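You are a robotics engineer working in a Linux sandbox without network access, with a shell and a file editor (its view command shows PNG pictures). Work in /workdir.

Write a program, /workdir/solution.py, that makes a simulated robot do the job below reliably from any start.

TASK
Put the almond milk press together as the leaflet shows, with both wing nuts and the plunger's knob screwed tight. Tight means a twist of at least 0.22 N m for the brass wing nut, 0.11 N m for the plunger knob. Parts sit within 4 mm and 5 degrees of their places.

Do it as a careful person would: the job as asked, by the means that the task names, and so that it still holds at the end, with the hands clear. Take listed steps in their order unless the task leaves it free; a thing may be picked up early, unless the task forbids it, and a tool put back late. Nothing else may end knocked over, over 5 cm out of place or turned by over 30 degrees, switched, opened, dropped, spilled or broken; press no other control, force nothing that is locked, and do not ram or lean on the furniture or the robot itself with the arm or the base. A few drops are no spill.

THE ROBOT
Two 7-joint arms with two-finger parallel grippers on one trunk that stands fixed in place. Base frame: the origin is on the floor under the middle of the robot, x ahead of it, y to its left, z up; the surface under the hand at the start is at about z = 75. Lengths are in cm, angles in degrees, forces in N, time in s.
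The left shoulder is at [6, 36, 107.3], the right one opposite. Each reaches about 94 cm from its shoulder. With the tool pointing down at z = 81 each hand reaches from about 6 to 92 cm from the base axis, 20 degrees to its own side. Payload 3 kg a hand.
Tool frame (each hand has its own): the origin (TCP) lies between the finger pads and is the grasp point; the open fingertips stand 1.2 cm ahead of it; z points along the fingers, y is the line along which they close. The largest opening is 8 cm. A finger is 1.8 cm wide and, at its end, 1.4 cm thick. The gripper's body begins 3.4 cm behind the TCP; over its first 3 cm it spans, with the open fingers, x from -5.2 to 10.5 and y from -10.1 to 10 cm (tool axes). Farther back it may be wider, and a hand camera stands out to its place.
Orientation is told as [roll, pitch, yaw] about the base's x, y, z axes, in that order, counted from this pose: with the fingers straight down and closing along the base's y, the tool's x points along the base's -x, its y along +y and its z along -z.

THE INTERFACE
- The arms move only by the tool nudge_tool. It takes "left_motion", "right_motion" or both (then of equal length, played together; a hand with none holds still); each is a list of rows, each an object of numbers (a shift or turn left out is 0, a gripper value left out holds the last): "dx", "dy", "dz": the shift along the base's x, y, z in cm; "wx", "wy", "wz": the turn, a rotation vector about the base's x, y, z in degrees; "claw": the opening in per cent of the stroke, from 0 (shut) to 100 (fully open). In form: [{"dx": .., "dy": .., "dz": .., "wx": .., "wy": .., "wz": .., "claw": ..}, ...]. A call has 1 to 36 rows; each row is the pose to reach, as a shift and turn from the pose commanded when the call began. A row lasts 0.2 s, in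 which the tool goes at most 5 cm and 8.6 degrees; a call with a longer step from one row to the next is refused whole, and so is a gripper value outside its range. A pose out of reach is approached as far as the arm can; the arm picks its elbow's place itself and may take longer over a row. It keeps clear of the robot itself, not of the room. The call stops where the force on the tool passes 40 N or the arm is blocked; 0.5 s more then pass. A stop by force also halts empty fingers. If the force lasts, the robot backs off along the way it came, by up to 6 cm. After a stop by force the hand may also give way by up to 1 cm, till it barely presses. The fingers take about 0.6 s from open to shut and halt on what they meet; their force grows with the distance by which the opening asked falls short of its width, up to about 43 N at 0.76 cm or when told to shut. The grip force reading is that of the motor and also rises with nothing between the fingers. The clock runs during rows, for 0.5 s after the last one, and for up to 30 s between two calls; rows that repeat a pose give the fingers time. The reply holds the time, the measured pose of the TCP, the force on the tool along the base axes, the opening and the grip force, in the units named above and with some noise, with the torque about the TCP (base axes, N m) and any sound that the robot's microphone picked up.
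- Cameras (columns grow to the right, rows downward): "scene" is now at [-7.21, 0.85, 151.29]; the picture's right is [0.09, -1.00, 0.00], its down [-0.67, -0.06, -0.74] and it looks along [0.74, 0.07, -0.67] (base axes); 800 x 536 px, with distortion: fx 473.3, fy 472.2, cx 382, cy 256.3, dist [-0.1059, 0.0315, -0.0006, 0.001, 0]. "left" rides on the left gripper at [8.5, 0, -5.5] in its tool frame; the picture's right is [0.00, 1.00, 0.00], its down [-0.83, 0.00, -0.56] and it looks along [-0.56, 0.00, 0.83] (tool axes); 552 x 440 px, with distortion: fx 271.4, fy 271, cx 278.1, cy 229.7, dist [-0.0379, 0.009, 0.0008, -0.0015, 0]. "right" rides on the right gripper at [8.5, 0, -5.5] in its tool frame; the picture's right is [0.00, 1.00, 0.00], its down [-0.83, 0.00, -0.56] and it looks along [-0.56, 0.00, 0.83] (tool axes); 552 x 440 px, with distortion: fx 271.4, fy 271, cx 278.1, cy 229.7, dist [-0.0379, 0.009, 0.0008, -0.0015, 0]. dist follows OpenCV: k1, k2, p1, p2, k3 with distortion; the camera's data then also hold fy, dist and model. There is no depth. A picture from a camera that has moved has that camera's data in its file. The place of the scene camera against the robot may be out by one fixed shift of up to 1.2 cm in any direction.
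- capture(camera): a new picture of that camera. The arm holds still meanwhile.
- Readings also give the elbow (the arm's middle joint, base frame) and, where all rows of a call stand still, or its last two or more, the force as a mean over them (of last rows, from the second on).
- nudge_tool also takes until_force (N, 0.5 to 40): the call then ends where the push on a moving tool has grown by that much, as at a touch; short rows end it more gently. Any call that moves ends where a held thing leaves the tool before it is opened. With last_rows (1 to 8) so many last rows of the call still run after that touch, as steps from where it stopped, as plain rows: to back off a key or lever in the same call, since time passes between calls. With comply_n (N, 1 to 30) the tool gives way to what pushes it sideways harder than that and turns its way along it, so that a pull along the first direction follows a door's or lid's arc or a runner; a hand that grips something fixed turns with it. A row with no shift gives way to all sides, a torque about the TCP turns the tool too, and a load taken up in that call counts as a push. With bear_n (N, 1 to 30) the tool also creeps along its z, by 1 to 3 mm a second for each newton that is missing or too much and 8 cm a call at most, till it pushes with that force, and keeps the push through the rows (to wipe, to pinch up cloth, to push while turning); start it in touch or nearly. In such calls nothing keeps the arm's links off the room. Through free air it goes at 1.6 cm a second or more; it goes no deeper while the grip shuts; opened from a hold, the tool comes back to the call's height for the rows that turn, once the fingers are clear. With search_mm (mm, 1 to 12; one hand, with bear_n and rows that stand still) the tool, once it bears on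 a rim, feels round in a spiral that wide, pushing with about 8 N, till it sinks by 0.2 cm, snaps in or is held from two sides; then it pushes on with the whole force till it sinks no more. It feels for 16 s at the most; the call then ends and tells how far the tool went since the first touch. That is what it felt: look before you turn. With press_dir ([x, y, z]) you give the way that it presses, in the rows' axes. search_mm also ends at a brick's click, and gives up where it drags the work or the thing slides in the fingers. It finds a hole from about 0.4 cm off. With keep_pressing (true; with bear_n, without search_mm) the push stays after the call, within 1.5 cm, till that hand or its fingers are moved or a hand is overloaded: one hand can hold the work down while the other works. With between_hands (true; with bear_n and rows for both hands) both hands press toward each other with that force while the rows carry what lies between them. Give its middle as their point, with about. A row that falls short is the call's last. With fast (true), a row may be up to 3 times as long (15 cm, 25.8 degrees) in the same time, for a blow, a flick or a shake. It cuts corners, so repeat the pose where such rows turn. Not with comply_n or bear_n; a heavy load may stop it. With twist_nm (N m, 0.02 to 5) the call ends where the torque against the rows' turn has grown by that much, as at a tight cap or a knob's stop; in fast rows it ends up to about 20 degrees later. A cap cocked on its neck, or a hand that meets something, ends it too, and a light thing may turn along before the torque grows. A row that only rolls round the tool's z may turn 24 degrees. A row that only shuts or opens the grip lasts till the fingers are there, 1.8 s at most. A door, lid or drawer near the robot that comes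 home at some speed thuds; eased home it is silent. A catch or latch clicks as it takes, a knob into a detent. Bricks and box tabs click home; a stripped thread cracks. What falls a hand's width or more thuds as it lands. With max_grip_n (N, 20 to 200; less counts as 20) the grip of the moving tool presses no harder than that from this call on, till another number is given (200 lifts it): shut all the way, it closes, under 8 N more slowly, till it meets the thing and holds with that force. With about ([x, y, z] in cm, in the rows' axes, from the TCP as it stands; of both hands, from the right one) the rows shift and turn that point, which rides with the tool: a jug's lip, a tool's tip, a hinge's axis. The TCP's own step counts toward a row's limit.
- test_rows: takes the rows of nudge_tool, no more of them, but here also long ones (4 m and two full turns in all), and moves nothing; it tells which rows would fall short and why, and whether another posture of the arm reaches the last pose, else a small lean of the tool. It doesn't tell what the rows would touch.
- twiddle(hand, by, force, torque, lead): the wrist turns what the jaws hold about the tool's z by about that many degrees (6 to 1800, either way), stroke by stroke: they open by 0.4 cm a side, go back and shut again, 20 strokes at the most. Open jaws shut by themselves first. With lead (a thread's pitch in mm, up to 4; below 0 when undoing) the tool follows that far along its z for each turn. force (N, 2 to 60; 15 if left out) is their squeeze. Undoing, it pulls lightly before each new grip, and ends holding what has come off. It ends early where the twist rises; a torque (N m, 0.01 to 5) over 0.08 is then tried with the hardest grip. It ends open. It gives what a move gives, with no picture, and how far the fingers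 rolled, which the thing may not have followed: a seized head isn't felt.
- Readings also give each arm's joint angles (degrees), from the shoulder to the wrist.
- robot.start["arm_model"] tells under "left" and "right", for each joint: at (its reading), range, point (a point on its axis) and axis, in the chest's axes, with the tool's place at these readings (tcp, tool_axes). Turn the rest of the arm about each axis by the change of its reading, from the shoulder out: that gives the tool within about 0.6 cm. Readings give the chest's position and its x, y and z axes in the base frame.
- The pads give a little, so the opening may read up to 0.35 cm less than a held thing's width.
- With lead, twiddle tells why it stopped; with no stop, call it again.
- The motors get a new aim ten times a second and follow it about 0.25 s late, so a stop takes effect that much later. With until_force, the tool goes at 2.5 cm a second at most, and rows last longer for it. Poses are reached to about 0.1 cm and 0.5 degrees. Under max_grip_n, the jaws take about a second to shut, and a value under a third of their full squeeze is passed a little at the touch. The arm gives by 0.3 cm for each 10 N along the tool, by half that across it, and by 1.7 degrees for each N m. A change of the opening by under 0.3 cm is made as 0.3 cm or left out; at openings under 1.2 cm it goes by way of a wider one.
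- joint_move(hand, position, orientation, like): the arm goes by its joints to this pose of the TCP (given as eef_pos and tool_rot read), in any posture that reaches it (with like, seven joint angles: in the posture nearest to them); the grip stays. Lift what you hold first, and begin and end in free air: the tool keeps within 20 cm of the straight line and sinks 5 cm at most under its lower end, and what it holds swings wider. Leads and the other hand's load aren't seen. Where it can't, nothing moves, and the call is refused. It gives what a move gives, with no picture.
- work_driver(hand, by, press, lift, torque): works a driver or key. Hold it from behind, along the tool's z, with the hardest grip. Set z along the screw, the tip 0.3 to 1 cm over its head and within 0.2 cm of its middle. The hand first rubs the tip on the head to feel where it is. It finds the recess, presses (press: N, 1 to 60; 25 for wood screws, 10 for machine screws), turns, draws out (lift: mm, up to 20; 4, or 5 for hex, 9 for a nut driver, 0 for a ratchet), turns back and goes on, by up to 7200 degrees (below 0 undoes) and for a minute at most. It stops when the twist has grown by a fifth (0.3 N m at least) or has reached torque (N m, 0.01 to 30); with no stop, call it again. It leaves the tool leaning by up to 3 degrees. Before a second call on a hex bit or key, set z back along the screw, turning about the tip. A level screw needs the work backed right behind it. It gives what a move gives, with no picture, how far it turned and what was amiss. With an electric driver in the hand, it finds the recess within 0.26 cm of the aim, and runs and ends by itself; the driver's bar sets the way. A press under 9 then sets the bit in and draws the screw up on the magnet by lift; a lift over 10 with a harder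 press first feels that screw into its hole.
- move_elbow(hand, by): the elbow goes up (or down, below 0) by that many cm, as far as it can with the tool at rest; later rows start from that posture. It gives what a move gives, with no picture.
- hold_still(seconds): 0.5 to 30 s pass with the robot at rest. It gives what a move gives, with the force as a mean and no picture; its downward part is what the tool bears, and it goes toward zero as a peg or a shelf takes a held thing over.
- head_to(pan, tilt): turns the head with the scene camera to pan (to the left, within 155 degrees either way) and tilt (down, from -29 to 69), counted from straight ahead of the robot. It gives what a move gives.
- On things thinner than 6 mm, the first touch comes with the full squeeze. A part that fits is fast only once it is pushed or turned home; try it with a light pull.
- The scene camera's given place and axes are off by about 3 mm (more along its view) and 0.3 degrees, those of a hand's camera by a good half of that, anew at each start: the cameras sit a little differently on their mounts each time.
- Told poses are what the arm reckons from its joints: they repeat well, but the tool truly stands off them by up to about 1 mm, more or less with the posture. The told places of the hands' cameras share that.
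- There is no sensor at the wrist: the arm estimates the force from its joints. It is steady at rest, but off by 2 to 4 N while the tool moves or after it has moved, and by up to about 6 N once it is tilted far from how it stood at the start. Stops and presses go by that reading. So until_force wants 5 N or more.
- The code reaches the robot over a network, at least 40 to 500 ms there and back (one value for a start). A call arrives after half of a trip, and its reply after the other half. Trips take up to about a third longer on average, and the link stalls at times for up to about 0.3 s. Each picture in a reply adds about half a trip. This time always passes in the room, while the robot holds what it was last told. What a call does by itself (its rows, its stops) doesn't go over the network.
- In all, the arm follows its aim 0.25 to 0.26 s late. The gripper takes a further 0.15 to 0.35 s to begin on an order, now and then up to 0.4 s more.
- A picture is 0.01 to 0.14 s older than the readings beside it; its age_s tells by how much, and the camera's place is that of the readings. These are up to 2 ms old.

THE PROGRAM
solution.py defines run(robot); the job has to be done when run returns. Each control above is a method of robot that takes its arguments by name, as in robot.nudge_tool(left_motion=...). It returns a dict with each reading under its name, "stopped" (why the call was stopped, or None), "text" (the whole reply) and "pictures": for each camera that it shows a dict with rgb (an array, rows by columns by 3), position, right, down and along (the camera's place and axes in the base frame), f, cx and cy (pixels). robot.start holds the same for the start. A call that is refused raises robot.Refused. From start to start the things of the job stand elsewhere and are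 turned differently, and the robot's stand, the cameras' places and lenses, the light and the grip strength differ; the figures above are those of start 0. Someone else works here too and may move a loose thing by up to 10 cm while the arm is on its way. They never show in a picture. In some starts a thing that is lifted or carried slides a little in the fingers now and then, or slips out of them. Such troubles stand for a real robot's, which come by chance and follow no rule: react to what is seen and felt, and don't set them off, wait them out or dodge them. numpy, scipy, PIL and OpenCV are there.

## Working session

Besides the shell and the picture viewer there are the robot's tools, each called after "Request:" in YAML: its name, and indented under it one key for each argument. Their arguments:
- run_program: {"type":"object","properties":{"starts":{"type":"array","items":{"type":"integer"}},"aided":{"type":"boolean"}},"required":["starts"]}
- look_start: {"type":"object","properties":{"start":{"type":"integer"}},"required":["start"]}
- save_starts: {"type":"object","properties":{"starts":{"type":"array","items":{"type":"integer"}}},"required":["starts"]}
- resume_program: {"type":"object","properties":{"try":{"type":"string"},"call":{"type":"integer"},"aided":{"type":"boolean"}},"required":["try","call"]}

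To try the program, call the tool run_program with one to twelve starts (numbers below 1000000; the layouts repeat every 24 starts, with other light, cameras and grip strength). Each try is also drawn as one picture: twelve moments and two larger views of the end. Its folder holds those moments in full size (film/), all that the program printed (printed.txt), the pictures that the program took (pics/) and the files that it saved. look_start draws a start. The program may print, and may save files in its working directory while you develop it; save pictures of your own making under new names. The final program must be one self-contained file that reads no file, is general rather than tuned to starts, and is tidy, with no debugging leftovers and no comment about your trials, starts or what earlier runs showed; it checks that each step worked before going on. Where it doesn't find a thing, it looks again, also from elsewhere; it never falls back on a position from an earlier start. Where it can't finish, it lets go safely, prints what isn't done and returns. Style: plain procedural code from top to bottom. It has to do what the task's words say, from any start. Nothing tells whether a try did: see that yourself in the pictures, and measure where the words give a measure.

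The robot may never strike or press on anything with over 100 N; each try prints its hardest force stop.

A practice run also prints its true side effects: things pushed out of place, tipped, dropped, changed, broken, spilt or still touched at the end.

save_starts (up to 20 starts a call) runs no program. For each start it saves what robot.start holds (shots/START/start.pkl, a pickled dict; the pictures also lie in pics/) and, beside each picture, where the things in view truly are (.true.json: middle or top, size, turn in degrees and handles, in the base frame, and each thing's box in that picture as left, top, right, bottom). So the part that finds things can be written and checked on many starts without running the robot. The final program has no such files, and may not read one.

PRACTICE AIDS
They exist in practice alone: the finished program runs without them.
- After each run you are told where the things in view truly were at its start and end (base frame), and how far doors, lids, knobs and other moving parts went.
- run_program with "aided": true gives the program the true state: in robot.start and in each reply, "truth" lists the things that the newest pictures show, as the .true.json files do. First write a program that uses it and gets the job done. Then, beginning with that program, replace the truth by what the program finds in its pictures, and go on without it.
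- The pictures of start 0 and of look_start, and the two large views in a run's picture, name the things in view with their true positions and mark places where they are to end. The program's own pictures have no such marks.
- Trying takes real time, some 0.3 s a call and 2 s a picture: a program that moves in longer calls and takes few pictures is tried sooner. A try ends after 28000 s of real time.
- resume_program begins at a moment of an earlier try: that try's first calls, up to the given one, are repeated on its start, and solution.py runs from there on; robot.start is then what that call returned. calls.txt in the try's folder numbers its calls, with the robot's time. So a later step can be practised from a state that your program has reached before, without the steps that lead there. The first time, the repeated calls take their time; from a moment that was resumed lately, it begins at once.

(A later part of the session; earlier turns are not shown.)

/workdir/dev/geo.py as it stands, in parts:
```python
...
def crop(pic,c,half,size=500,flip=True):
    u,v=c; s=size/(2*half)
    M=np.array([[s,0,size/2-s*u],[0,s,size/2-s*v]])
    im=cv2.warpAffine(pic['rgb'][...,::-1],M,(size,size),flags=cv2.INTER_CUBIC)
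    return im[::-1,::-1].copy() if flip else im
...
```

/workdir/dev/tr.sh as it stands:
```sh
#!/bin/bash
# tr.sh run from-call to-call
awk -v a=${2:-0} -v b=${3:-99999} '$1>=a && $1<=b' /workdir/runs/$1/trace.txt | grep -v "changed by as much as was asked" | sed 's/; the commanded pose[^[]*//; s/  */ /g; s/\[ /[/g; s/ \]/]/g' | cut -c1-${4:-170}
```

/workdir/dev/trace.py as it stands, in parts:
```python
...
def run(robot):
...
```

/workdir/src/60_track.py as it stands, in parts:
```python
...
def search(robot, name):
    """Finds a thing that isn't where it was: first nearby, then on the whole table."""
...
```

View /workdir/pics/a.png

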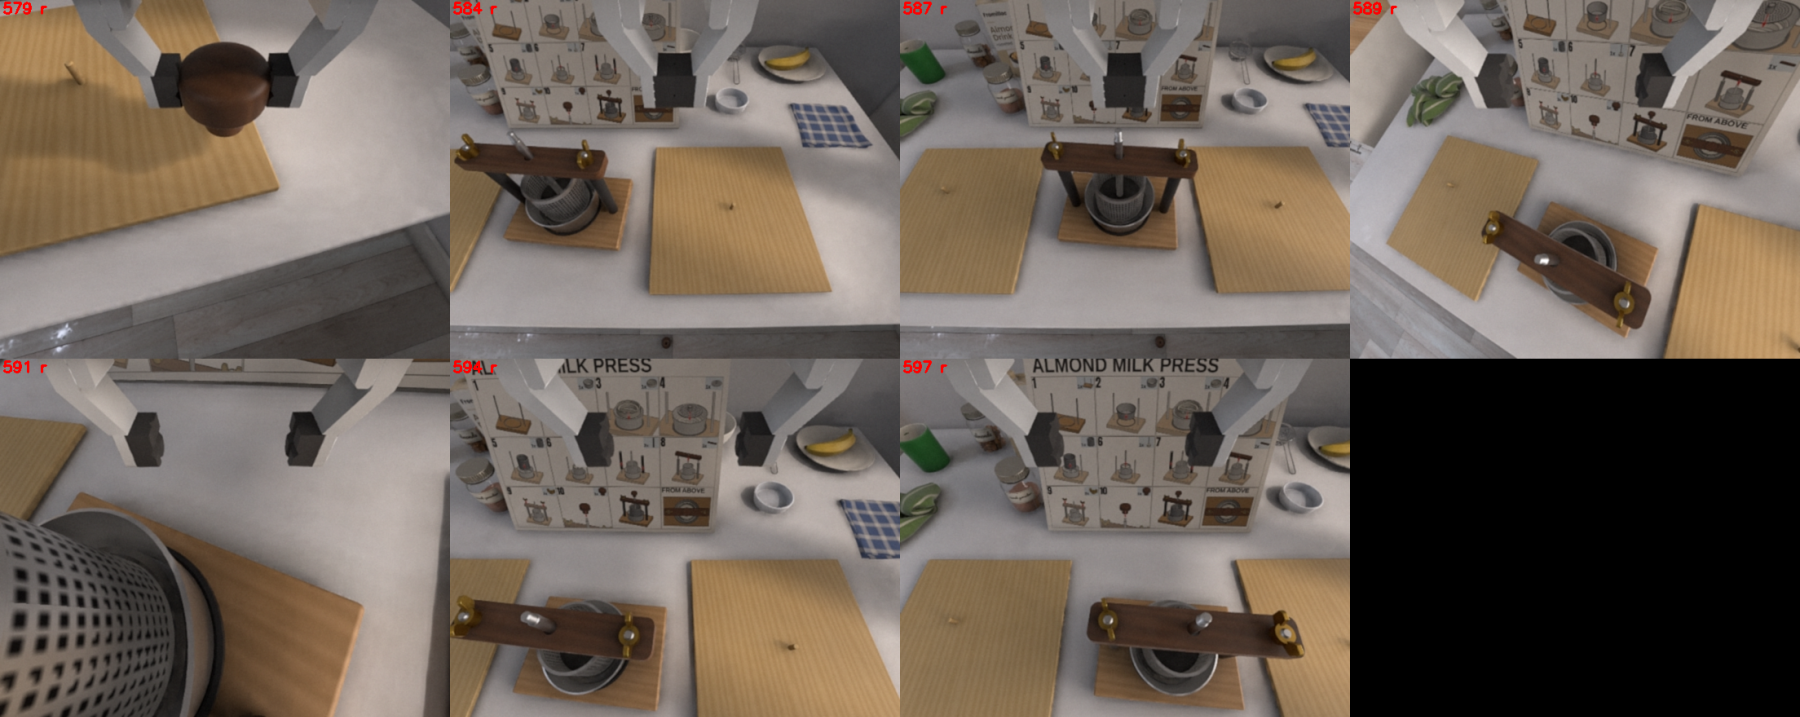

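```bash
cd /workdir; python3 - <<'E'
from PIL import Image
a=Image.open('runs/042_start101/pics/636_right.png').convert('RGB').crop((0,130,280,330)).resize((840,600),Image.LANCZOS)
b=Image.open('runs/042_start101/pics/639_right.png').convert('RGB').crop((140,130,420,330)).resize((840,600),Image.LANCZOS)
s=Image.new('RGB',(1680,600)); s.paste(a,(0,0)); s.paste(b,(840,0))
import numpy as np
s=Image.fromarray((255*(np.asarray(s)/255.)**0.6).astype('uint8')); s.save('pics/a.png')
E
cat src/60_track.py
```

```text
# ---------------------------------------------------------------- keeping track of things

PARTS = ("bowl", "stand", "disc", "cylinder", "plunger", "sleeve 1", "sleeve 2", "crossbar", "nut 1", "nut 2", "knob")
SEARCH_ORDER = ("press", "leaflet", "board 1", "board 2", "sleeve 1", "sleeve 2", "crossbar", "bowl", "cylinder",
                "plunger", "stand", "disc", "knob", "nut 1", "nut 2")
SURVEY_HEIGHT = 108.0
SURVEY_STOPS = ((52, 42, -14), (72, 42, -14), (72, 14, -42), (52, 14, -42))
PARKED = {hand: shift(40, 46 * SIDE[hand], 110) @ DOWN for hand in HANDS}

# A fit counts from the score SEEN on, and is beyond doubt from SURE on.
SEEN, SURE = 0.3, 0.45


class Stuck(Exception):
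    """The job can't go on."""


def holds_something(hand):
    return opening_of(hand) > 0.15


def is_wound(hand):
    """Whether the shoulder has gone round the wrong way, which leaves the arm short of reach."""
    return np.abs(READING[hand + "_joint angles"][0:3:2]).max() > 125


def cross_over(robot, hand, goal, opening=None):
    """Takes the hand to above a goal; gives the path down to it, or None if it didn't get there."""
    other = HANDS[hand == "left"]
    if goal is not PARKED[hand] and not is_near(tool_pose(other), PARKED[other], 5, 20):
        travel(robot, other, PARKED[other])
    load = LOAD if LOAD.get("hand") == hand else {}
    for _ in range(2):
        if is_wound(hand):
            unwind(robot, hand)
        spare, across, end = route(hand, tool_pose(hand), goal, opening or opening_of(hand), load)
        if spare < -2 or follow(robot, hand, across, opening):
            return None
        if not is_wound(hand):
            break
    return line_between(tool_pose(hand), end) if is_near(tool_pose(hand), across[-1], 4, 15) else None


def unwind(robot, hand):
    """Draws the hand back, and brings the arm to standing elbow up again, high over the table."""
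    rise(robot, hand, max(SURVEY_HEIGHT - tool_pose(hand)[2, 3], 0), 3.0)
    axes = (aligning(tool_pose(hand)[:3, 2], -Z) @ tool_pose(hand))[:3, :3]
    if move(robot, hand, pose_at((45, 36 * SIDE[hand], 117), axes)) or tool_pose(hand)[2, 3] < SURVEY_HEIGHT:
        return
    for ahead in ((68, 36 * SIDE[hand], 117), (60, 36 * SIDE[hand], 122), (52, 42 * SIDE[hand], 117)):
        arm = posture(hand, pose_at(ahead, axes)[None])
        with contextlib.suppress(robot.Refused):
            command(robot, "joint_move", hand=hand, position=list(ahead), orientation=READING[hand + "_tool_rot"],
                    like=[0, 15, 0, 90, 0, float(arm["bend"][0]), float(arm["roll"][0])])
            return


def travel(robot, hand, goal, opening=None):
    down = cross_over(robot, hand, goal, opening)
    return down is not None and not follow(robot, hand, down)


def survey(robot, offset=(0, 0)):
    """Pictures of the whole table, from both hands."""
    views = []
    for x, *sides in SURVEY_STOPS:
        targets = [shift(x + offset[0], y + offset[1], SURVEY_HEIGHT) @ DOWN for y in sides]
        offsets = [offset_between(tool_pose(hand), target) for hand, target in zip(HANDS, targets)]
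        count = int(np.max(np.linalg.norm(np.reshape(offsets, (2, 2, 3)), axis=2) / (4.5, 8))) + 1
        command(robot, "nudge_tool", **{hand + "_motion": [row_of(offset * (row + 1) / count) for row in range(count)]
                                        for hand, offset in zip(HANDS, offsets)})
        views += [look(robot, hand) for hand in HANDS]
    return views


def search_area(name):
    if name == "press":
        return (45, -32), (92, 32)
    press = WORLD["press"][:3, 3]
    if kind_of(name) == "board":
        return around(press + (0, 30 if name == "board 1" else -30, 0), 12)
    return around(press + (20, 0, 0), 12) if name == "leaflet" else around(press - (2, 0, 0), (24, 68))


def find_everything(robot, views):
    for offset in ((0, 0), (6, 5), (-6, -5)):
        views = views + survey(robot, offset)
        for name in SEARCH_ORDER:
            if name not in WORLD and all(first in WORLD for first in SEARCH_ORDER[:min(SEARCH_ORDER.index(name), 2)]):
                pose, score = find(name, views, search_area(name), fallen=any(offset))
                if score > SEEN - 0.05:
                    WORLD[name] = pose
        if len(WORLD) == len(SEARCH_ORDER):
            return
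    raise Stuck("could not find: " + ", ".join(name for name in SEARCH_ORDER if name not in WORLD))


def note(name, pose):
    """Notes where a thing is. As all look the same after half a turn, it is kept the way round that it was."""
    WORLD[name] = pose @ turn(Z, 180 * (pose[:3, 0] @ WORLD[name][:3, 0] < 0))


def look_from_above(robot, hand, place, height):
    """A view of a place from a height, or None if the hand can't get there."""
    target = within_reach(hand, [shift(place[0] - 6, place[1], height) @ DOWN])[0]
    return look(robot, hand) if travel(robot, hand, target) else None


def search(robot, name):
    """Finds a thing that isn't where it was: first nearby, then on the whole table."""
    last = middle_of(name)
    hand = LOAD.get("hand", HANDS[int(last[1] < 0)])
    WORLD[name] = shift(z=0 if name == "press" else -50) @ WORLD[name]
    height = SURVEY_HEIGHT + 8 * bool(LOAD)
    views = [view for side in (-9, 9) if (view := look_from_above(robot, hand, last + side * Y, height))]
    best = find(name, views, around(last, 17), fallen=True) if views else (None, 0.0)
    if best[1] < SURE and not LOAD:
        for hand in HANDS:
            travel(robot, hand, PARKED[hand])
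        best = best_of([best, find(name, survey(robot), search_area(name), fallen=True)])
    if best[1] < SEEN:
        raise Stuck(f"the {name} is lost")
    note(name, best[0])


def is_shown(name, view):
    """Whether a view shows enough of a thing to judge it by."""
    near = np.linalg.norm(middle_of(name) - view["pose"][:3, 3]) < (36 if kind_of(name) == "nut" else 48)
    return near and share_shown(name, WORLD[name], view) > (0.2 if name == "press" else 0.6)


def notice_changes(view, skip=()):
    """Follows the things that a view shows to have been moved; gives their names."""
    moved = []
    for name in ("press", *PARTS):
        if name in WORLD and name not in skip and is_shown(name, view):
            if fit_at_rest(name, WORLD[name], [view])[1] < SEEN:
                pose, score = find(name, [view], around(middle_of(name), 12))
                if score > SURE:
                    note(name, pose)
                    moved.append(name)
    return moved


def locate(name, views):
    """Measures a loose part, a large one by the nearest views alone; tells whether they show it."""
    distances = np.array([np.linalg.norm(view["pose"][:3, 3] - middle_of(name)) for view in views])
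    near = list(itertools.compress(views, (distances < 1.3 * distances.min()) | (kind_of(name) in SCREWED)))
    rough = fit_among(name, WORLD[name], views[:1], (1, 1, 0.03, 2, 2, 20), (10, 7, 4, 2.5))[0]
    best = best_of([fit_at_rest(name, start, near) for start in (WORLD[name], rough)])
    for fallen in (False, True):
        if best[1] < SURE or kind_of(name) == "nut":
            pose, score = find(name, views, around(middle_of(name), 2.5), fallen)
            if score > SEEN:
                pose, score = fit_at_rest(name, pose, near)
            best = (pose, score) if score > best[1] + 0.05 * fallen else best
    if best[1] < SURE and kind_of(name) == "nut":
        best = best_of([best, fit_leaning(name, best[0], views), fit_leaning(name, WORLD[name], views)])
    if best[1] > SURE - 0.08:
        note(name, best[0])
    return best[1] > SURE - 0.08


def locate_press(view):
    """Measures the press in a view, also if it has been pushed or has turned with a nut; tells whether the view agrees."""
    others = things_near(middle_of("press"), 15, ["press"])
    if len(seen_edges("press", WORLD["press"], view, others)) < 100:
        return True
    pose, score = fit_at_rest("press", WORLD["press"], [view])
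    if score < SURE + 0.05:
        pushed = [turned_about(shift(x, y) @ WORLD["press"], turn(Z, angle), middle_of("press") + (x, y, 0))
                  for x, y, angle in lattice((-1, 0, 1), (-1, 0, 1), (-6, 0, 6))]
        pushed += [turned_about(WORLD["press"], turn(Z, angle), apply(WORLD["press"], (x, 0, 0)))
                   for x in (-POST_X, POST_X) for angle in (-4, -8, -12, -16, -20)]
        found = best_of([fit("press", start, [view], (), (14, 9, 5, 2), (1, 1, 0.003, 0.02, 0.02, 5)) for start in pushed])
        found = fit_at_rest("press", found[0], [view])
        pose, score = found if found[1] > score + 0.12 else (pose, score)
    if score > SEEN:
        note("press", pose)
    return score > SEEN


def measure_load(view):
    """Measures how the part sits in the fingers; tells whether the view shows it."""
    name, tool, slack = LOAD["name"], view["tool"], (0.3, 0.3, 0.3, 5, 5, 5)
    pose, score = fit_among(name, tool @ LOAD["grip"], [view], slack, (8, 5, 3, 2, 1.5))
    if score < 0.6:
        starts = [tool @ shift(x, 0, z) @ turn(Y, angle) @ LOAD["grip"] for x, z in ((0, 0), (0, 0.7), (0.5, 0), (-0.5, 0))
                  for angle in (0, 6, -6, 15, -15, 28, -28)]
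        if kind_of(name) == "nut" and opening_of(LOAD["hand"]) < 3:
            starts += [tool @ shift(x, -LOAD["grip"][1, 3], z) @ LOAD["grip"] @ turn(Z, angle)
                       for x, z, angle in lattice((-0.4, 0, 0.4), (-1, -0.5, 0), range(30, 151, 15))]
        slid = best_of([fit_among(name, start, [view], slack, (12, 8, 5, 3, 1.5)) for start in starts[1:]])
        pose, score = slid if slid[1] > score + 0.05 else (pose, score)
    if score > SEEN:
        LOAD["grip"] = inverse(tool) @ pose
    WORLD[name] = tool @ LOAD["grip"]
    return score > SEEN
```

View /workdir/pics/a.png

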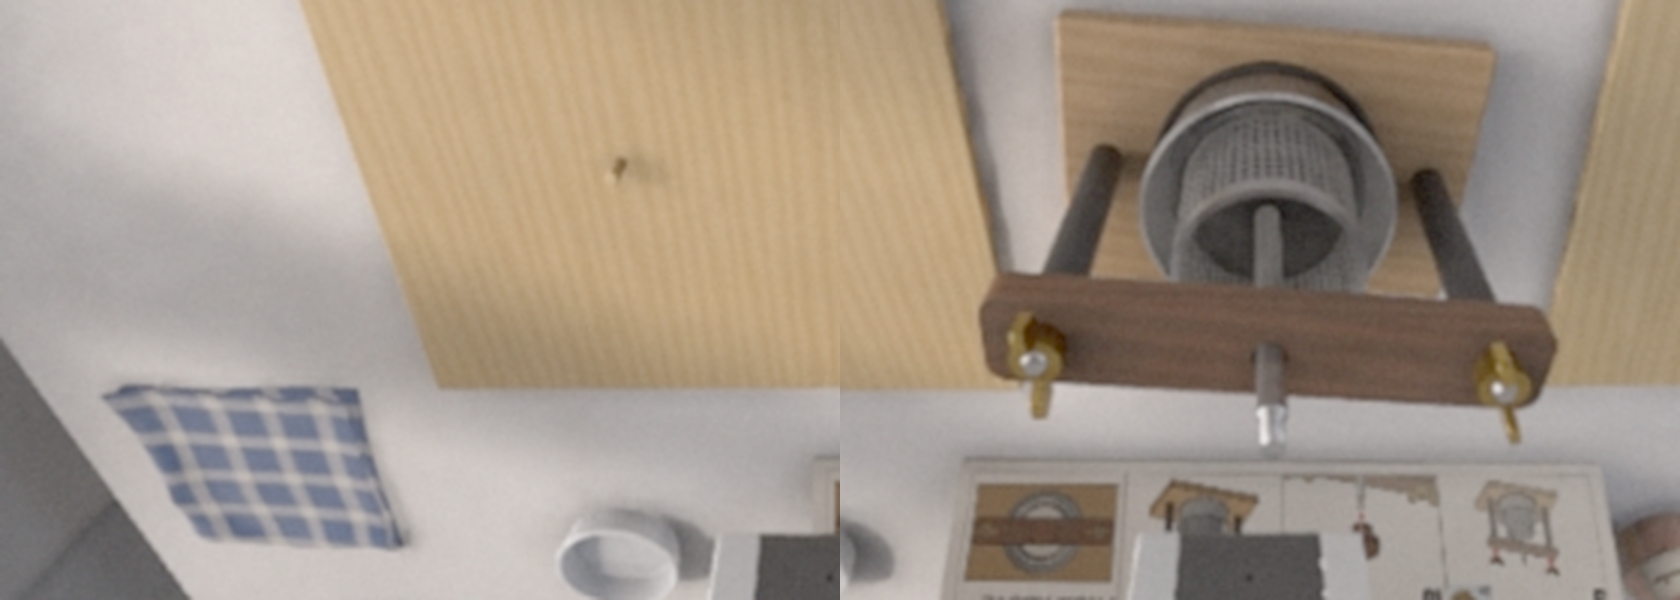

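```bash
cd /workdir; python3 - <<'E'
import glob,re,os
rows=[]
for d in sorted(glob.glob('runs/0*_start*')):
    f=d+'/trace.txt'
    if not os.path.exists(f) or int(d[5:8])<22: continue
    L=open(f).read().split('\n'); part=None
    for i,l in enumerate(L):
        m=re.search(r'===== (.*)',l)
        if m: part=m.group(1)
        if 'held thing left' in l:
            z=float(re.search(r' z ([\d.]+)',l).group(1))
            nxt=[x for x in L[i:i+14] if ' find '+str(part) in x][:1]
            at=[re.search(r'FAILED at \w+ (\[.*?\])',x) for x in L[i:i+2]]
            at=[a.group(1) for a in at if a]
            rows.append((d[5:],l.split()[0],part,z,at[0] if at else '',re.sub(r'\s+',' ',nxt[0].split('find')[1]) if nxt else ''))
print(len(rows))
import collections
print(collections.Counter((r[2].split()[0] if r[2] else None, r[3]>90) for r in rows))
for r in rows:
    if r[3]>90 and r[2] and r[2].split()[0] in ('knob','nut'): print(*r)
E
cat src/45_find.py | sed -n 1,231p
```

```text
# ---------------------------------------------------------------- finding things on the table

# The table's height, and how far its near edge and its ends lie from the foot of the leaflet.
TABLE, TABLE_EDGE, TABLE_END = 75.0, 40.0, 70.0
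EDGE_WAYS = 8

# The pose of each thing that has been found, by name; a name begins with the thing's kind.
WORLD = {}

# The part in the hand: its name, the hand, and its pose in the tool's frame.
LOAD = {}

# How each kind may lie: its tilts about its own x, and the turn after which it looks the same.
AS_LAID_OUT = dict(crossbar=[(0, 180)], nut=[(90, 360), (122, 360)], knob=[(0, 0), (180, 0), (99, 360)])
AS_FALLEN = dict(bowl=[(180, 0)], stand=[(180, 0)], disc=[(158, 360)], cylinder=[(90, 180)],
                 plunger=[(102, 360)], sleeve=[(90, 180)], crossbar=[(90, 180)],
                 nut=[(0, 180), (65, 360), (140, 360), (180, 180)])
ON_THE_TABLE = ("press", "board", "leaflet")
PLATFORMS = dict(board=(14, 14.5, BOARD_TOP), press=(9.95, 6.7, 2.0))
TIPS = np.array([np.eye(4)] + [turn(axis, angle) for angle in range(2, 17, 2) for axis in circle(1, 0, 16)])


def kind_of(name):
    return name.split()[0]


def middle_of(name, pose=None):
    return apply(WORLD[name] if pose is None else pose, SHAPES[kind_of(name)]["middle"])


def things_near(point, reach, skip=()):
    """The kinds and poses of the things round a point, and of what is in the hand."""
    return [(kind_of(name), pose) for name, pose in WORLD.items() if name not in skip and kind_of(name) != "board"
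            and (name == LOAD.get("name") or np.linalg.norm(middle_of(name) - point) < reach + SHAPES[kind_of(name)]["radius"])]


def level_at(points, inset=0.0):
    """The height of the table under points, or of a board or the base if they lie that far within its edge."""
    level = np.full(np.shape(points)[:-1], TABLE)
    for name in WORLD:
        if kind_of(name) in PLATFORMS:
            *reach, height = PLATFORMS[kind_of(name)]
            level[np.all(np.abs(apply(inverse(WORLD[name]), points)[..., :2]) + inset < reach, -1)] = TABLE + height
    return level


def lying(kind, axes):
    """The pose with these axes in which a part rests on the plane z = 0, its middle over the origin."""
    x, y, _ = apply(axes, SHAPES[kind]["middle"])
    return shift(-x, -y, -apply(axes, SHAPES[kind]["edges"][:, :3])[:, 2].min()) @ axes


def settled(kind, pose):
    """The pose at rest nearest to a pose: level, or tipped over a board's edge."""
    points, middle = apply(pose, SHAPES[kind]["edges"][:, :3]), middle_of(kind, pose)
    tipped = carried(TIPS, points[points[:, 2] < points[:, 2].min() + 2.2] - middle) + middle
    lifts = (level_at(tipped) - tipped[..., 2]).max(1)
    return shift(z=lifts.min()) @ turned_about(pose, TIPS[lifts.argmin()], middle)


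def resting_poses(kind, fallen):
    step = min(20, 65 / SHAPES[kind]["radius"])
    if kind in ON_THE_TABLE:
        return [turn(Z, heading) for heading in np.arange(*(-15, 15) if kind == "leaflet" else (0, 180), step)]
    ways = AS_LAID_OUT.get(kind, [(0, 0)]) + (AS_FALLEN.get(kind, []) if fallen else [])
    poses = [lying(kind, turn(Z, heading) @ turn(X, tilt))
             for tilt, period in ways for heading in np.arange(0, max(period, 1), step)]
    if kind in ("plunger", "cylinder"):
        poses += [lying(kind, turn(Z, heading) @ turn(X, 9)) for heading in range(0, 360, 45)]
    return poses


def search_maps(view):
    """Pictures without distortion: one of the edges for each way they may run, one for each colour, and the mask."""
    if "maps" not in view:
        by_x, by_y = (cv2.Sobel(view["tones"], -1, *order, scale=0.125) for order in ((1, 0), (0, 1)))
        doubled = np.sum(by_x ** 2 - by_y ** 2 + 2j * by_x * by_y, -1)
        edges = doubled / (np.sum(by_x ** 2 + by_y ** 2, -1) + 0.03 ** 2)
        maps = []
        for way in range(EDGE_WAYS):
            along = np.real(edges * np.exp(-2j * np.pi * way / EDGE_WAYS)).astype(np.float32)
            along = cv2.GaussianBlur(cv2.dilate(np.maximum(2 * along - np.abs(edges), 0), np.ones((3, 3))), (0, 0), 0.8)
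            maps.append(along - 0.6 * cv2.GaussianBlur(along, (0, 0), 6))
        maps += [colour_match(view["hues"], colour) for colour in COLOURS] + [1]
        lens = np.diag(np.r_[view["focal"], 1]) + np.outer(np.r_[view["centre"], 0], Z)
        table = cv2.initUndistortRectifyMap(lens, view["dist"], None, lens, view["free"].shape[::-1], cv2.CV_32FC1)
        view["maps"] = np.array([cv2.remap(np.float32(layer * view["free"]), *table, cv2.INTER_LINEAR) for layer in maps])
        view["maps"][:, [0, -1]] = view["maps"][:, :, [0, -1]] = 0
    return view["maps"]


def read_maps(view, places, points, layers):
    """What the maps hold at points set off from each of some places, and whether the view shows them."""
    maps = search_maps(view)
    local = np.float32(apply(view["inverse"], places))[:, None] + np.float32(points @ view["pose"][:3, :3])
    pixels = local[..., :2] / np.maximum(local[..., 2:], 1) * np.float32(view["focal"]) + np.float32(view["centre"] + 0.5)
    columns, rows = (np.clip(pixels[..., axis], 0, maps.shape[2 - axis] - 1).astype(int) for axis in (0, 1))
    return maps[layers, rows, columns], maps[-1, rows, columns]


def views_of(point, views, count):
    """The nearest views that have a point in their picture."""
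    showing = [view for view in views if np.all(np.abs(to_pixels(view, point) / view["centre"] - 1) < 0.97)]
    return sorted(showing, key=lambda view: np.linalg.norm(view["pose"][:3, 3] - point))[:count]


def colour_at(kind, places, points, views):
    layer = EDGE_WAYS + list(COLOURS).index(SHAPES[kind]["colour"])
    match, seen = np.sum([read_maps(view, places, points, layer) for view in views], (0, 3))
    return match / (seen + 0.3)


def edges_at(kind, places, pose, views):
    totals = np.zeros((2, len(places)))
    placed = pose_at(places.mean(0)) @ pose
    for view in views:
        edges = seen_edges(kind, placed, view, masked=False)
        if len(edges):
            edges = edges[np.linspace(0, len(edges) - 1, 70).astype(int)]
            across = edge_pixels(view, placed, edges)[2]
            ways = np.round(np.arctan2(across[:, 1], across[:, 0]) / np.pi * EDGE_WAYS).astype(int) % EDGE_WAYS
            totals += np.sum(read_maps(view, places, apply(pose, edges[:, :3]), ways), 2)
    return totals[0] / (totals[1] + 20)


def likely_poses(kind, views, area, fallen, count):
    """Tries the part at every place of an area (two corners) in every way it may lie; gives the best few poses."""
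    form, poses, found = SHAPES[kind], resting_poses(kind, fallen), []
    step, side = (0.6, 18) if kind in ON_THE_TABLE else (0.4, 12)
    for x, y in itertools.product(*(np.arange(low, high - step, side) for low, high in zip(*area))):
        places = lattice(np.arange(x, min(x + side, area[1][0]), step), np.arange(y, min(y + side, area[1][1]), step), (0,))
        places[:, 2] = TABLE if kind in ON_THE_TABLE else level_at(places)
        near = views_of(places.mean(0), views, 4) or views[-1:]
        if kind not in ON_THE_TABLE:
            back, side_of, _ = apply(inverse(WORLD["leaflet"]), places).T
            places = places[(back > -TABLE_EDGE - 1) & (np.abs(side_of) < TABLE_END) & ((back < 0) | (np.abs(side_of) > 21))]
        if form["colour"] and kind not in ON_THE_TABLE:
            middles = np.unique(np.round([apply(pose, form["core"].mean(0)) * Z for pose in poses]), axis=0)
            places = places[np.max([colour_at(kind, places, middle[None], near) for middle in middles], 0) > 0.15]
        for pose in poses if len(places) else ():
            colour = colour_at(kind, places, apply(pose, form["core"]), near) if form["colour"] else np.ones(len(places))
            coloured = colour > max(0.3, 0.7 * colour.max())
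            if coloured.any():
                scores = edges_at(kind, places[coloured], pose, near) * colour[coloured]
                found += [(scores[index], pose_at(places[coloured][index]) @ pose) for index in np.argsort(-scores)[:12]]
    best = []
    for _, pose in sorted(found, key=lambda entry: -entry[0]):
        alike = [other for other in best
                 if np.linalg.norm(middle_of(kind, other) - middle_of(kind, pose)) < min(0.6 * form["radius"], 3)]
        if len(alike) < (6 if kind == "nut" else 3) and all(np.linalg.norm(turn_between(other, pose)) > 25 for other in alike):
            best.append(pose)
        if len(best) == count:
            break
    return best


def fit_among(name, pose, views, slack, reaches=(4, 2.5, 1.5)):
    """Fits a thing with the others in the way; gives its pose and its score."""
    return fit(kind_of(name), pose, views, things_near(middle_of(name, pose), 15, [name]), reaches, slack)


def best_of(results):
    return max(results, key=lambda result: result[1])


def with_colour(name, pose, score, views):
    """A fit, its score lowered if the colour is wrong."""
    others = things_near(middle_of(name, pose), 15, [name])
    return pose, score * min(1.0, 0.4 + colour_score(kind_of(name), pose, views, others))


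def fit_at_rest(name, pose, views):
    """Fits a thing that lies on the table or a board, or on the edge of one."""
    kind = kind_of(name)
    if kind in ON_THE_TABLE:
        return fit_among(name, pose, views, (0.5, 0.5, 0.003, 0.02, 0.02, 3), (6, 4, 2.5, 1.5))
    if kind == "nut":
        pose, score = fit_among(name, pose, views, (1, 1, 0.08, 10, 10, 20), (4, 2.5, 2, 1.5))
    else:
        pose, score = fit_among(name, pose, views, (1, 1, 0.03, 2, 2, 20))
        rest = settled(kind, pose)
        if np.linalg.norm(turn_between(rest, pose)) > 2.5 or abs(rest[2, 3] - pose[2, 3]) > 0.1:
            pose, score = best_of([(pose, score), fit_among(name, rest, views, (1, 1, 0.03, 2, 2, 20))])
    return with_colour(name, pose, score, views)


def fit_leaning(name, pose, views):
    """Fits a thing that may have fallen onto another."""
    middle, leans = middle_of(name, pose), [(0.3, 22), (0.4, 40)] if kind_of(name) == "nut" else [(0.8, 10)]
    starts = [shift(z=lift) @ turned_about(pose, turn(axis, angle), middle) for lift, angle in leans for axis in circle(1, 0, 8)]
    pose, score = best_of([fit_among(name, start, views, (1, 1, 1, 12, 12, 20), (10, 7, 4, 2.5, 1.5)) for start in [pose, *starts]])
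    points = apply(pose, SHAPES[kind_of(name)]["edges"][:, :3])
    return with_colour(name, pose, score * (-0.4 < np.min(points[:, 2] - level_at(points, 0.8)) < 2.2), views)


def share_shown(name, pose, view):
    """How much of a thing's outline and creases a view would show."""
    kind = kind_of(name)
    shown = seen_edges(kind, pose, view, things_near(middle_of(name, pose), 30, [name]))
    return len(shown) / max(len(seen_edges(kind, pose, view, masked=False)), 1)


def stands_free(name, pose):
    """Whether a thing at this pose would be clear of all others."""
    points = apply(pose, SHAPES[kind_of(name)]["edges"][::5, :3])
    return all(np.mean(distance_to(kind_of(other), WORLD[other], points) < 0.2) < 0.12 for other in WORLD
               if other != name and (kind_of(other) == "board") == (kind_of(name) == "board"))


def around(point, reach):
    return np.subtract(point[:2], reach), np.add(point[:2], reach)


def find(name, views, area, fallen=False):
    """The best pose for a thing in an area, and its score."""
    kind, results = kind_of(name), [(None, 0.0, [])]
    for pose in likely_poses(kind, views, area, fallen, 12 if kind == "nut" else 9):
        near = views_of(middle_of(kind, pose) * (1, 1, 0) + TABLE * Z, views, 4) or views[-1:]
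        for heading in range(0, 180, 20) if kind == "stand" and stands_free(name, pose) else (0,):
            result = fit_at_rest(name, pose @ turn(Z, heading), near)
            if stands_free(name, result[0]) and max(share_shown(name, result[0], view) for view in near) > 0.35:
                results.append((*result, near))
    pose, score, near = best_of(results)
    if near:
        pose, score = best_of([(pose, score), fit_at_rest(name, pose, near)])
    if near and fallen and score < 0.6 and kind not in ON_THE_TABLE:
        leaning = fit_leaning(name, pose, near)
        pose, score = leaning if leaning[1] > score + 0.08 else (pose, score)
    return pose, scoreTraceback (most recent call last):
  File "<stdin>", line 11, in <module>
AttributeError: 'NoneType' object has no attribute 'group'
```

```bash
cd /workdir; cat > dev/drops.py <<'E'
import glob,re,os,collections
rows=[]
for d in sorted(glob.glob('/workdir/runs/0*_start*')):
    f=d+'/trace.txt'; run=os.path.basename(d)
    if not os.path.exists(f) or int(run[:3])<20: continue
    L=open(f).read().split('\n'); part=None
    for i,l in enumerate(L):
        m=re.search(r'===== (.*)',l)
        if m: part=m.group(1)
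        if 'held thing left' in l:
            m=re.search(r' z ([\d.]+)',l)
            if not m: continue
            z=float(m.group(1))
            nxt=[x for x in L[i:i+14] if ' find '+str(part) in x][:1]
            at=[re.search(r'FAILED at \w+ (\[.*?\])',x) for x in L[i:i+2]]
            at=[a.group(1) for a in at if a]
            rows.append((run,l.split()[0],part,z,re.sub(r'\s+',' ',at[0]) if at else '',re.sub(r'\s+',' ',nxt[0].split('find')[1]) if nxt else ''))
print(len(rows), len({r[0] for r in rows}))
print(sorted(collections.Counter((r[2].split()[0] if r[2] else '', r[3]>90) for r in rows).items()))
for r in rows:
    if r[3]>88 and r[2] and r[2].split()[0] in ('knob','nut'): print(*r)
E
python3 dev/drops.py; ls runs | cut -c1-3 | uniq -c | tr '\n' ' '
```

```text
98 50
[(('', False), 2), (('bowl', False), 1), (('bowl', True), 1), (('crossbar', False), 3), (('crossbar', True), 8), (('cylinder', False), 2), (('cylinder', True), 1), (('disc', False), 1), (('disc', True), 4), (('knob', False), 1), (('knob', True), 6), (('nut', False), 15), (('nut', True), 23), (('plunger', False), 1), (('plunger', True), 7), (('sleeve', True), 14), (('stand', False), 5), (('stand', True), 3)]
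021_start6 409 nut 2 94.8 [ 61.8 -19.2 94.8]  nut 2 s0.39 [ 67.6 -17.6 77. ] t175
023_start1 369 nut 2 93.26 [ 63.9 -21.7 93.2]  nut 2 s0.23 [ 65.6 -39.3 77.2] t55
023_start4 299 nut 1 91.1 [61.4 21.7 91. ]  nut 1 s0.46 [63.4 22. 76.8] t87
023_start4 388 nut 1 93.24  
023_start4 407 nut 2 101.2 [ 76.8 -19.6 101.2]  nut 2 s0.53 [ 75.7 -19.4 76.8] t90
023_start4 492 nut 2 93.29  
023_start4 577 knob 94.95  
023_start8 280 nut 1 93.32  
028_start14 396 knob 101.26 [ 58.2 -29.2 101.2]  knob s0.17 [ 67.6 -14.5 78.9] t89
028_start17 431 nut 2 93.33  
029_start31 379 nut 2 99.08 [ 69. -44.4 99.1]  nut 2 none
032_start32 257 nut 1 100.69 [ 65.6 -16.4 100.7]  nut 1 none
032_start33 391 nut 2 101.79 [ 77.1 36.1 101.7]  nut 2 s0.55 [71.9 28.2 76.7] t120
032_start43 264 nut 1 108.03 [ 66.4 -28.7 108. ]  nut 1 s0.51 [ 61.9 -23.2 75.8] t93
032_start44 553 knob 101.39 [ 64. -21.9 101.3]  knob s0.17 [80.4 -7.3 77.1] t99
032_start47 576 knob 101.36 [ 75.9 -32.9 101.3]  knob s0.09 [ 73.6 -16.2 79.1] t99
034_start37 427 nut 2 90.72 [ 68.6 -25.4 90.7]  nut 2 s0.51 [ 74.3 -22.6 77.1] t3
034_start47 486 nut 2 93.4  
034_start47 508 knob 92.67 [ 75.8 -33. 92.7]  knob s0.51 [ 76.7 -31. 78.1] t99
035_start41 328 nut 1 91.29 [63.7 16.5 91.3]  nut 1 s0.60 [57. 18.7 76.7] t123
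035_start67 541 nut 2 93.67  
036_start61 564 nut 2 93.54  
036_start62 342 nut 1 93.54  
036_start65 353 nut 1 93.58  
042_start101 581 knob 101.33 [ 60.7 -15.4 101.3]  knob s0.89 [74.2 -8.5 76.9] t72
042_start114 270 nut 1 92.55 [ 67.5 -14.9 92.6]  nut 1 s0.54 [ 64.1 -10.9 76. ] t2
042_start115 355 nut 1 93.38  
042_start115 550 nut 2 93.52  
042_start118 344 nut 1 93.55  
```

```bash
cd /workdir; for r in 101 108 112 115; do echo "== $r"; grep -h -E "force|blocked" runs/042_start$r/trace.txt | grep '!' | grep -v -E "grown|twist|torque" | cut -c1-220 | head -5; done; cat dev/an.sh; dev/an.sh 042_start108 | cut -c1-150 | head -70
```

```text
== 101
  34   80.1     ! left {'until_force': 6} stopped in row 9 (left hand): the force on the tool changed by as much as was asked; the commanded pose now lies on the row's line, as far along as th [] F [0.3, 0.0, 0.7] z 81.6
  61  119.7     ! left {'until_force': 6} stopped in row 21 (left hand): the force on the tool changed by as much as was asked; the commanded pose now lies on the row's line, as far along as t [] F [0.8, 1.3, 1.2] z 79.7
  88  168.6     ! right {'until_force': 6} stopped in row 11 (right hand): the force on the tool changed by as much as was asked; the commanded pose now lies on the row's line, as far along as  [] F [-0.5, -1.8, 1.4] z 8
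 111  202.8     ! right {'until_force': 6} stopped in row 9 (right hand): the force on the tool changed by as much as was asked; the commanded pose now lies on the row's line, as far along as t [] F [-1.4, -1.1, 1.2] z 8
 136  243.5     ! right {'until_force': 6} stopped in row 2 (right hand): the force on the tool changed by as much as was asked; the commanded pose now lies on the row's line, as far along as t [] F [-1.0, -1.6, 1.7] z 9
== 108
  32   88.5     ! left {'until_force': 6} stopped in row 9 (left hand): the force on the tool changed by as much as was asked; the commanded pose now lies on the row's line, as far along as th [] F [0.9, 1.6, 2.5] z 81.4
  58  149.9     ! right {'until_force': 6} stopped in row 21 (right hand): the force on the tool changed by as much as was asked; the commanded pose now lies on the row's line, as far along as  [] F [0.4, 0.9, 2.1] z 79.
 116  270.2     ! right {'until_force': 6} stopped in row 10 (right hand): the force on the tool changed by as much as was asked; the commanded pose now lies on the row's line, as far along as  [] F [1.7, 0.0, 1.1] z 85.
 218  493.7     ! left {'until_force': 6} stopped in row 7 (left hand): the force on the tool changed by as much as was asked; the commanded pose now lies on the row's line, as far along as th [] F [1.7, 1.6, 0.3] z 93.2
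 219  495.4     ! left {'until_force': 10} stopped in row 3 (left hand): the force on the tool changed by as much as was asked; the commanded pose now lies on the row's line, as far along as th [] F [1.8, 1.5, 0.3] z 93.
== 112
  34   77.2     ! left {'until_force': 6} stopped in row 9 (left hand): the force on the tool changed by as much as was asked; the commanded pose now lies on the row's line, as far along as th [] F [0.3, 0.4, 0.7] z 81.4
  83  170.0     ! right {'until_force': 6} stopped in row 21 (right hand): the force on the tool changed by as much as was asked; the commanded pose now lies on the row's line, as far along as  [] F [-0.8, -1.0, 0.7] z 7
 108  209.5     ! right {'until_force': 6} stopped in row 11 (right hand): the force on the tool changed by as much as was asked; the commanded pose now lies on the row's line, as far along as  [] F [-0.7, -0.9, 1.3] z 8
 131  245.0     ! right {'until_force': 6} stopped in row 10 (right hand): the force on the tool changed by as much as was asked; the commanded pose now lies on the row's line, as far along as  [] F [0.5, -1.4, 0.7] z 86
 236  431.9     ! left {'until_force': 6} stopped in row 14 (left hand): the force on the tool changed by as much as was asked; the commanded pose now lies on the row's line, as far along as t [] F [-0.9, 1.1, -0.4] z 91
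== 115
  34   74.8     ! left {'until_force': 6} stopped in row 9 (left hand): the force on the tool changed by as much as was asked; the commanded pose now lies on the row's line, as far along as th [] F [1.8, -0.6, -0.4] z 81
  57  110.7     ! left {'until_force': 6} stopped in row 21 (left hand): the force on the tool changed by as much as was asked; the commanded pose now lies on the row's line, as far along as t [] F [-0.1, 0.2, -0.2] z 79
  80  146.6     ! left {'until_force': 6} stopped in row 11 (left hand): the force on the tool changed by as much as was asked; the commanded pose now lies on the row's line, as far along as t [] F [1.1, -0.5, -0.9] z 80
 106  194.4     ! right {'until_force': 6} stopped in row 10 (right hand): the force on the tool changed by as much as was asked; the commanded pose now lies on the row's line, as far along as  [] F [-0.1, -0.4, 2.5] z 8
 130  233.1     ! right {'until_force': 6} stopped in row 22 (right hand): the force on the tool changed by as much as was asked; the commanded pose now lies on the row's line, as far along as  [] F [-0.8, -0.8, 2.8] z 9
#!/bin/bash
# an.sh run: the unusual lines of a trace
/workdir/dev/tr.sh $1 ${2:-0} ${3:-99999} 999 | python3 -c "
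import sys,re
for l in sys.stdin:
    l=l.rstrip(); keep=any(w in l for w in ('False','FAILED','!','none','inf','STUCK','Trace','search','notice','aside','put_down','level_nut','route','File','Error'))
    if 'twist_nm' in l: keep=False
    m=re.search(r' s(0\.\d\d) ',l)
    if m and float(m.group(1))<0.36 and 'find' not in l: keep=True
    m=re.search(r' e\[([^\]]*)\]',l)
    if m and max(abs(float(x)) for x in m.group(1).split())>0.3: keep=True
    if '=====' in l: print(l.split()[0]+':'+l.split('=====')[1].replace(' ',''),end=' ')
    elif keep: print('\n'+l[:150],end=' ')
print()
"
12:bowl 35:stand 
 51 131.6 measure_load True s0.32 w0.73 stand@[70.2 -5. 98.] t0 e[-0.09 0.01 -0.09] T0 grip [0.03 0. 0.53 0. -0.01 -1.] 
 54 138.0 measure_load True s0.31 w0.73 stand@[70.3 -5. 83.2] t0 e[-0.11 0.01 -0.04] T0 grip [0.01 -0. 0.54 0. -0.01 -1.] 61:disc 85:cylinder 
 90 217.4 locate False s0.06 cylinder@[78.2 -30. 79.7] t0 e[4.31 4.01 -0.03] T0 
 96 228.9 search -> None 119:plunger 143:sleeve1 169:sleeve2 194:crossbar 
 220 499.9 ! left {'bear_n': 10, 'search_mm': 3, 'press_dir': [0, 0, -1]} stopped in row 3 (left hand): it sank and bears again, or is held from two s
 238 542.1 locate_press True s0.33 press@[70.2 -5. 84.1] t0 e[-0.2 0. 0.06] T0 yaw 87.9 
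 240 550.9 hover -> False 
 242 553.7 hover -> False 
 244 561.2 locate_press False s0.30 press@[70.3 -5. 84.1] t0 e[-0.06 0.03 0.06] T0 yaw 88.0 
 251 587.6 search -> None 
 251 587.6 hover -> False 
 254 624.7 locate_press True s0.32 press@[70.2 -5. 84.1] t0 e[-0.19 0.05 0.06] T0 yaw 88.8 
 256 633.1 hover -> False 
 256 633.1 best_goal final False left [60.3 16.4 78.9] slant 3 span 51 swing -1 bend 32 roll 19 
 262 658.5 set_aside -> None 
 278 698.9 locate_press True s0.33 press@[70.2 -5. 84.1] t0 e[-0.16 0.01 0.06] T0 yaw 88.6 
 280 709.0 hover -> False 
 284 720.3 hover -> False 
 286 723.0 locate_press True s0.30 press@[70.3 -5. 84.1] t0 e[-0.1 0.03 0.06] T0 yaw 88.0 
 288 731.6 hover -> False 
 290 734.2 locate_press False s0.28 press@[70.3 -5. 84.1] t0 e[-0.1 0.03 0.06] T0 yaw 88.0 
 297 760.8 search -> None 
 297 760.8 hover -> False 
 297 760.8 best_goal final False right [61. 16.5 78.7] slant 7 span 66 swing -4 bend 42 roll -166 
 303 811.0 set_aside -> None 
 319 854.3 ! joints nudge_tool left [90.5 61.3 -74.1 107.6 -64.6 5.9 -49.8] [13.69, 7.1, 120.5] 
 320 854.3 locate_press False s0.23 press@[70.3 -5. 84.1] t0 e[-0.09 -0.03 0.06] T0 yaw 87.6 
 321 873.2 ! joints nudge_tool left [69.6 37.2 -38. 85.4 12.7 55.3 -0.7] [19.2, 15.0, 128.51] 
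 327 882.5 search -> None 
 327 882.5 hover -> False 
 329 914.7 ! joints nudge_tool left [91.4 58.8 -75.5 108.9 -61.7 5. -53.8] [13.29, 7.7, 121.89] 
 331 930.4 ! joints nudge_tool left [89.5 64.1 -74.6 106.7 -61.5 3.7 -49.9] [14.2, 6.71, 119.11] 
 332 932.5 hover -> False 
 335 941.6 cross_over FAILED at left [71.1 3.1 99.9] slant 55 span 56 swing -89 bend 28 roll -84 for left [71.7 3.4 97.3] slant 71 span 67 swing -68 b
 335 941.6 hover -> False 
 336 943.5 cross_over FAILED at left [71. 3.2 99.8] slant 55 span 56 swing -89 bend 28 roll -83 for left [71.7 3.4 97.3] slant 71 span 67 swing -68 be
 336 943.5 hover -> False 
 336 943.5 best_goal final False left [69.3 16.7 78.9] slant 19 span 63 swing -15 bend 60 roll -146 
 337 952.6 cross_over FAILED at left [70.7 3.6 99.7] slant 54 span 56 swing -88 bend 28 roll -85 for left [69.3 16.7 80.4] slant 19 span 63 swing -15 
 337 952.6 set_aside -> None 
 337 952.6 best_goal final False left [69.3 16.7 78.9] slant 19 span 63 swing -15 bend 60 roll -146 
 338 954.8 cross_over FAILED at left [70.5 3.8 99.7] slant 54 span 55 swing -87 bend 28 roll -86 for left [69.3 16.7 80.4] slant 19 span 63 swing -15 
 338 954.8 set_aside -> None 
 344 972.7 put_down -> None 
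 348 982.8 ! joints nudge_tool left [-84.1 37.6 107.7 124.5 -37.5 72.7 40.8] [15.58, 52.39, 133.89] 
 350 984.3 search -> None 
 351 1001.9 ! joints nudge_tool left [-32.7 45.2 82.9 93. -50.9 92.8 -29.] [29.91, 41.61, 128.81] 
 361 1025.3 take -> False 
 363 1037.5 notice_changes ['nut 1'] 
 375 1063.9 locate_press True s0.32 press@[70.3 -5. 84.1] t0 e[-0.13 -0.02 0.06] T0 yaw 88.0 
 377 1086.9 hover -> False 
 381 1099.0 hover -> False 
 383 1101.5 locate_press False s0.27 press@[70.4 -5. 84.1] t0 e[-0.03 -0. 0.06] T0 yaw 87.9 
 389 1130.3 search -> None 
 389 1130.3 hover -> False 
 435 1256.1 pull_nut_tight -> False 533:nut2 
 533 1443.6 best_pick nut 2 cost inf - goals 1 
 534 1457.0 ! joints nudge_tool left [-136.2 56.9 132.4 145.3 -38.5 82.7 19.] [-6.69, 56.61, 129.2] 
 537 1465.8 ! joints joint_move left [-1.3 10.8 1.4 89.9 -0.1 79.5 0.4] [20.01, 36.11, 136.8] 
 543 1479.5 best_pick nut 2 cost inf - goals 1 
 550 1497.1 best_goal final False right [61.8 -25.8 79.6] slant 14 span 53 swing 11 bend 45 roll -105 
 555 1511.3 set_aside -> None 686:knob 
```

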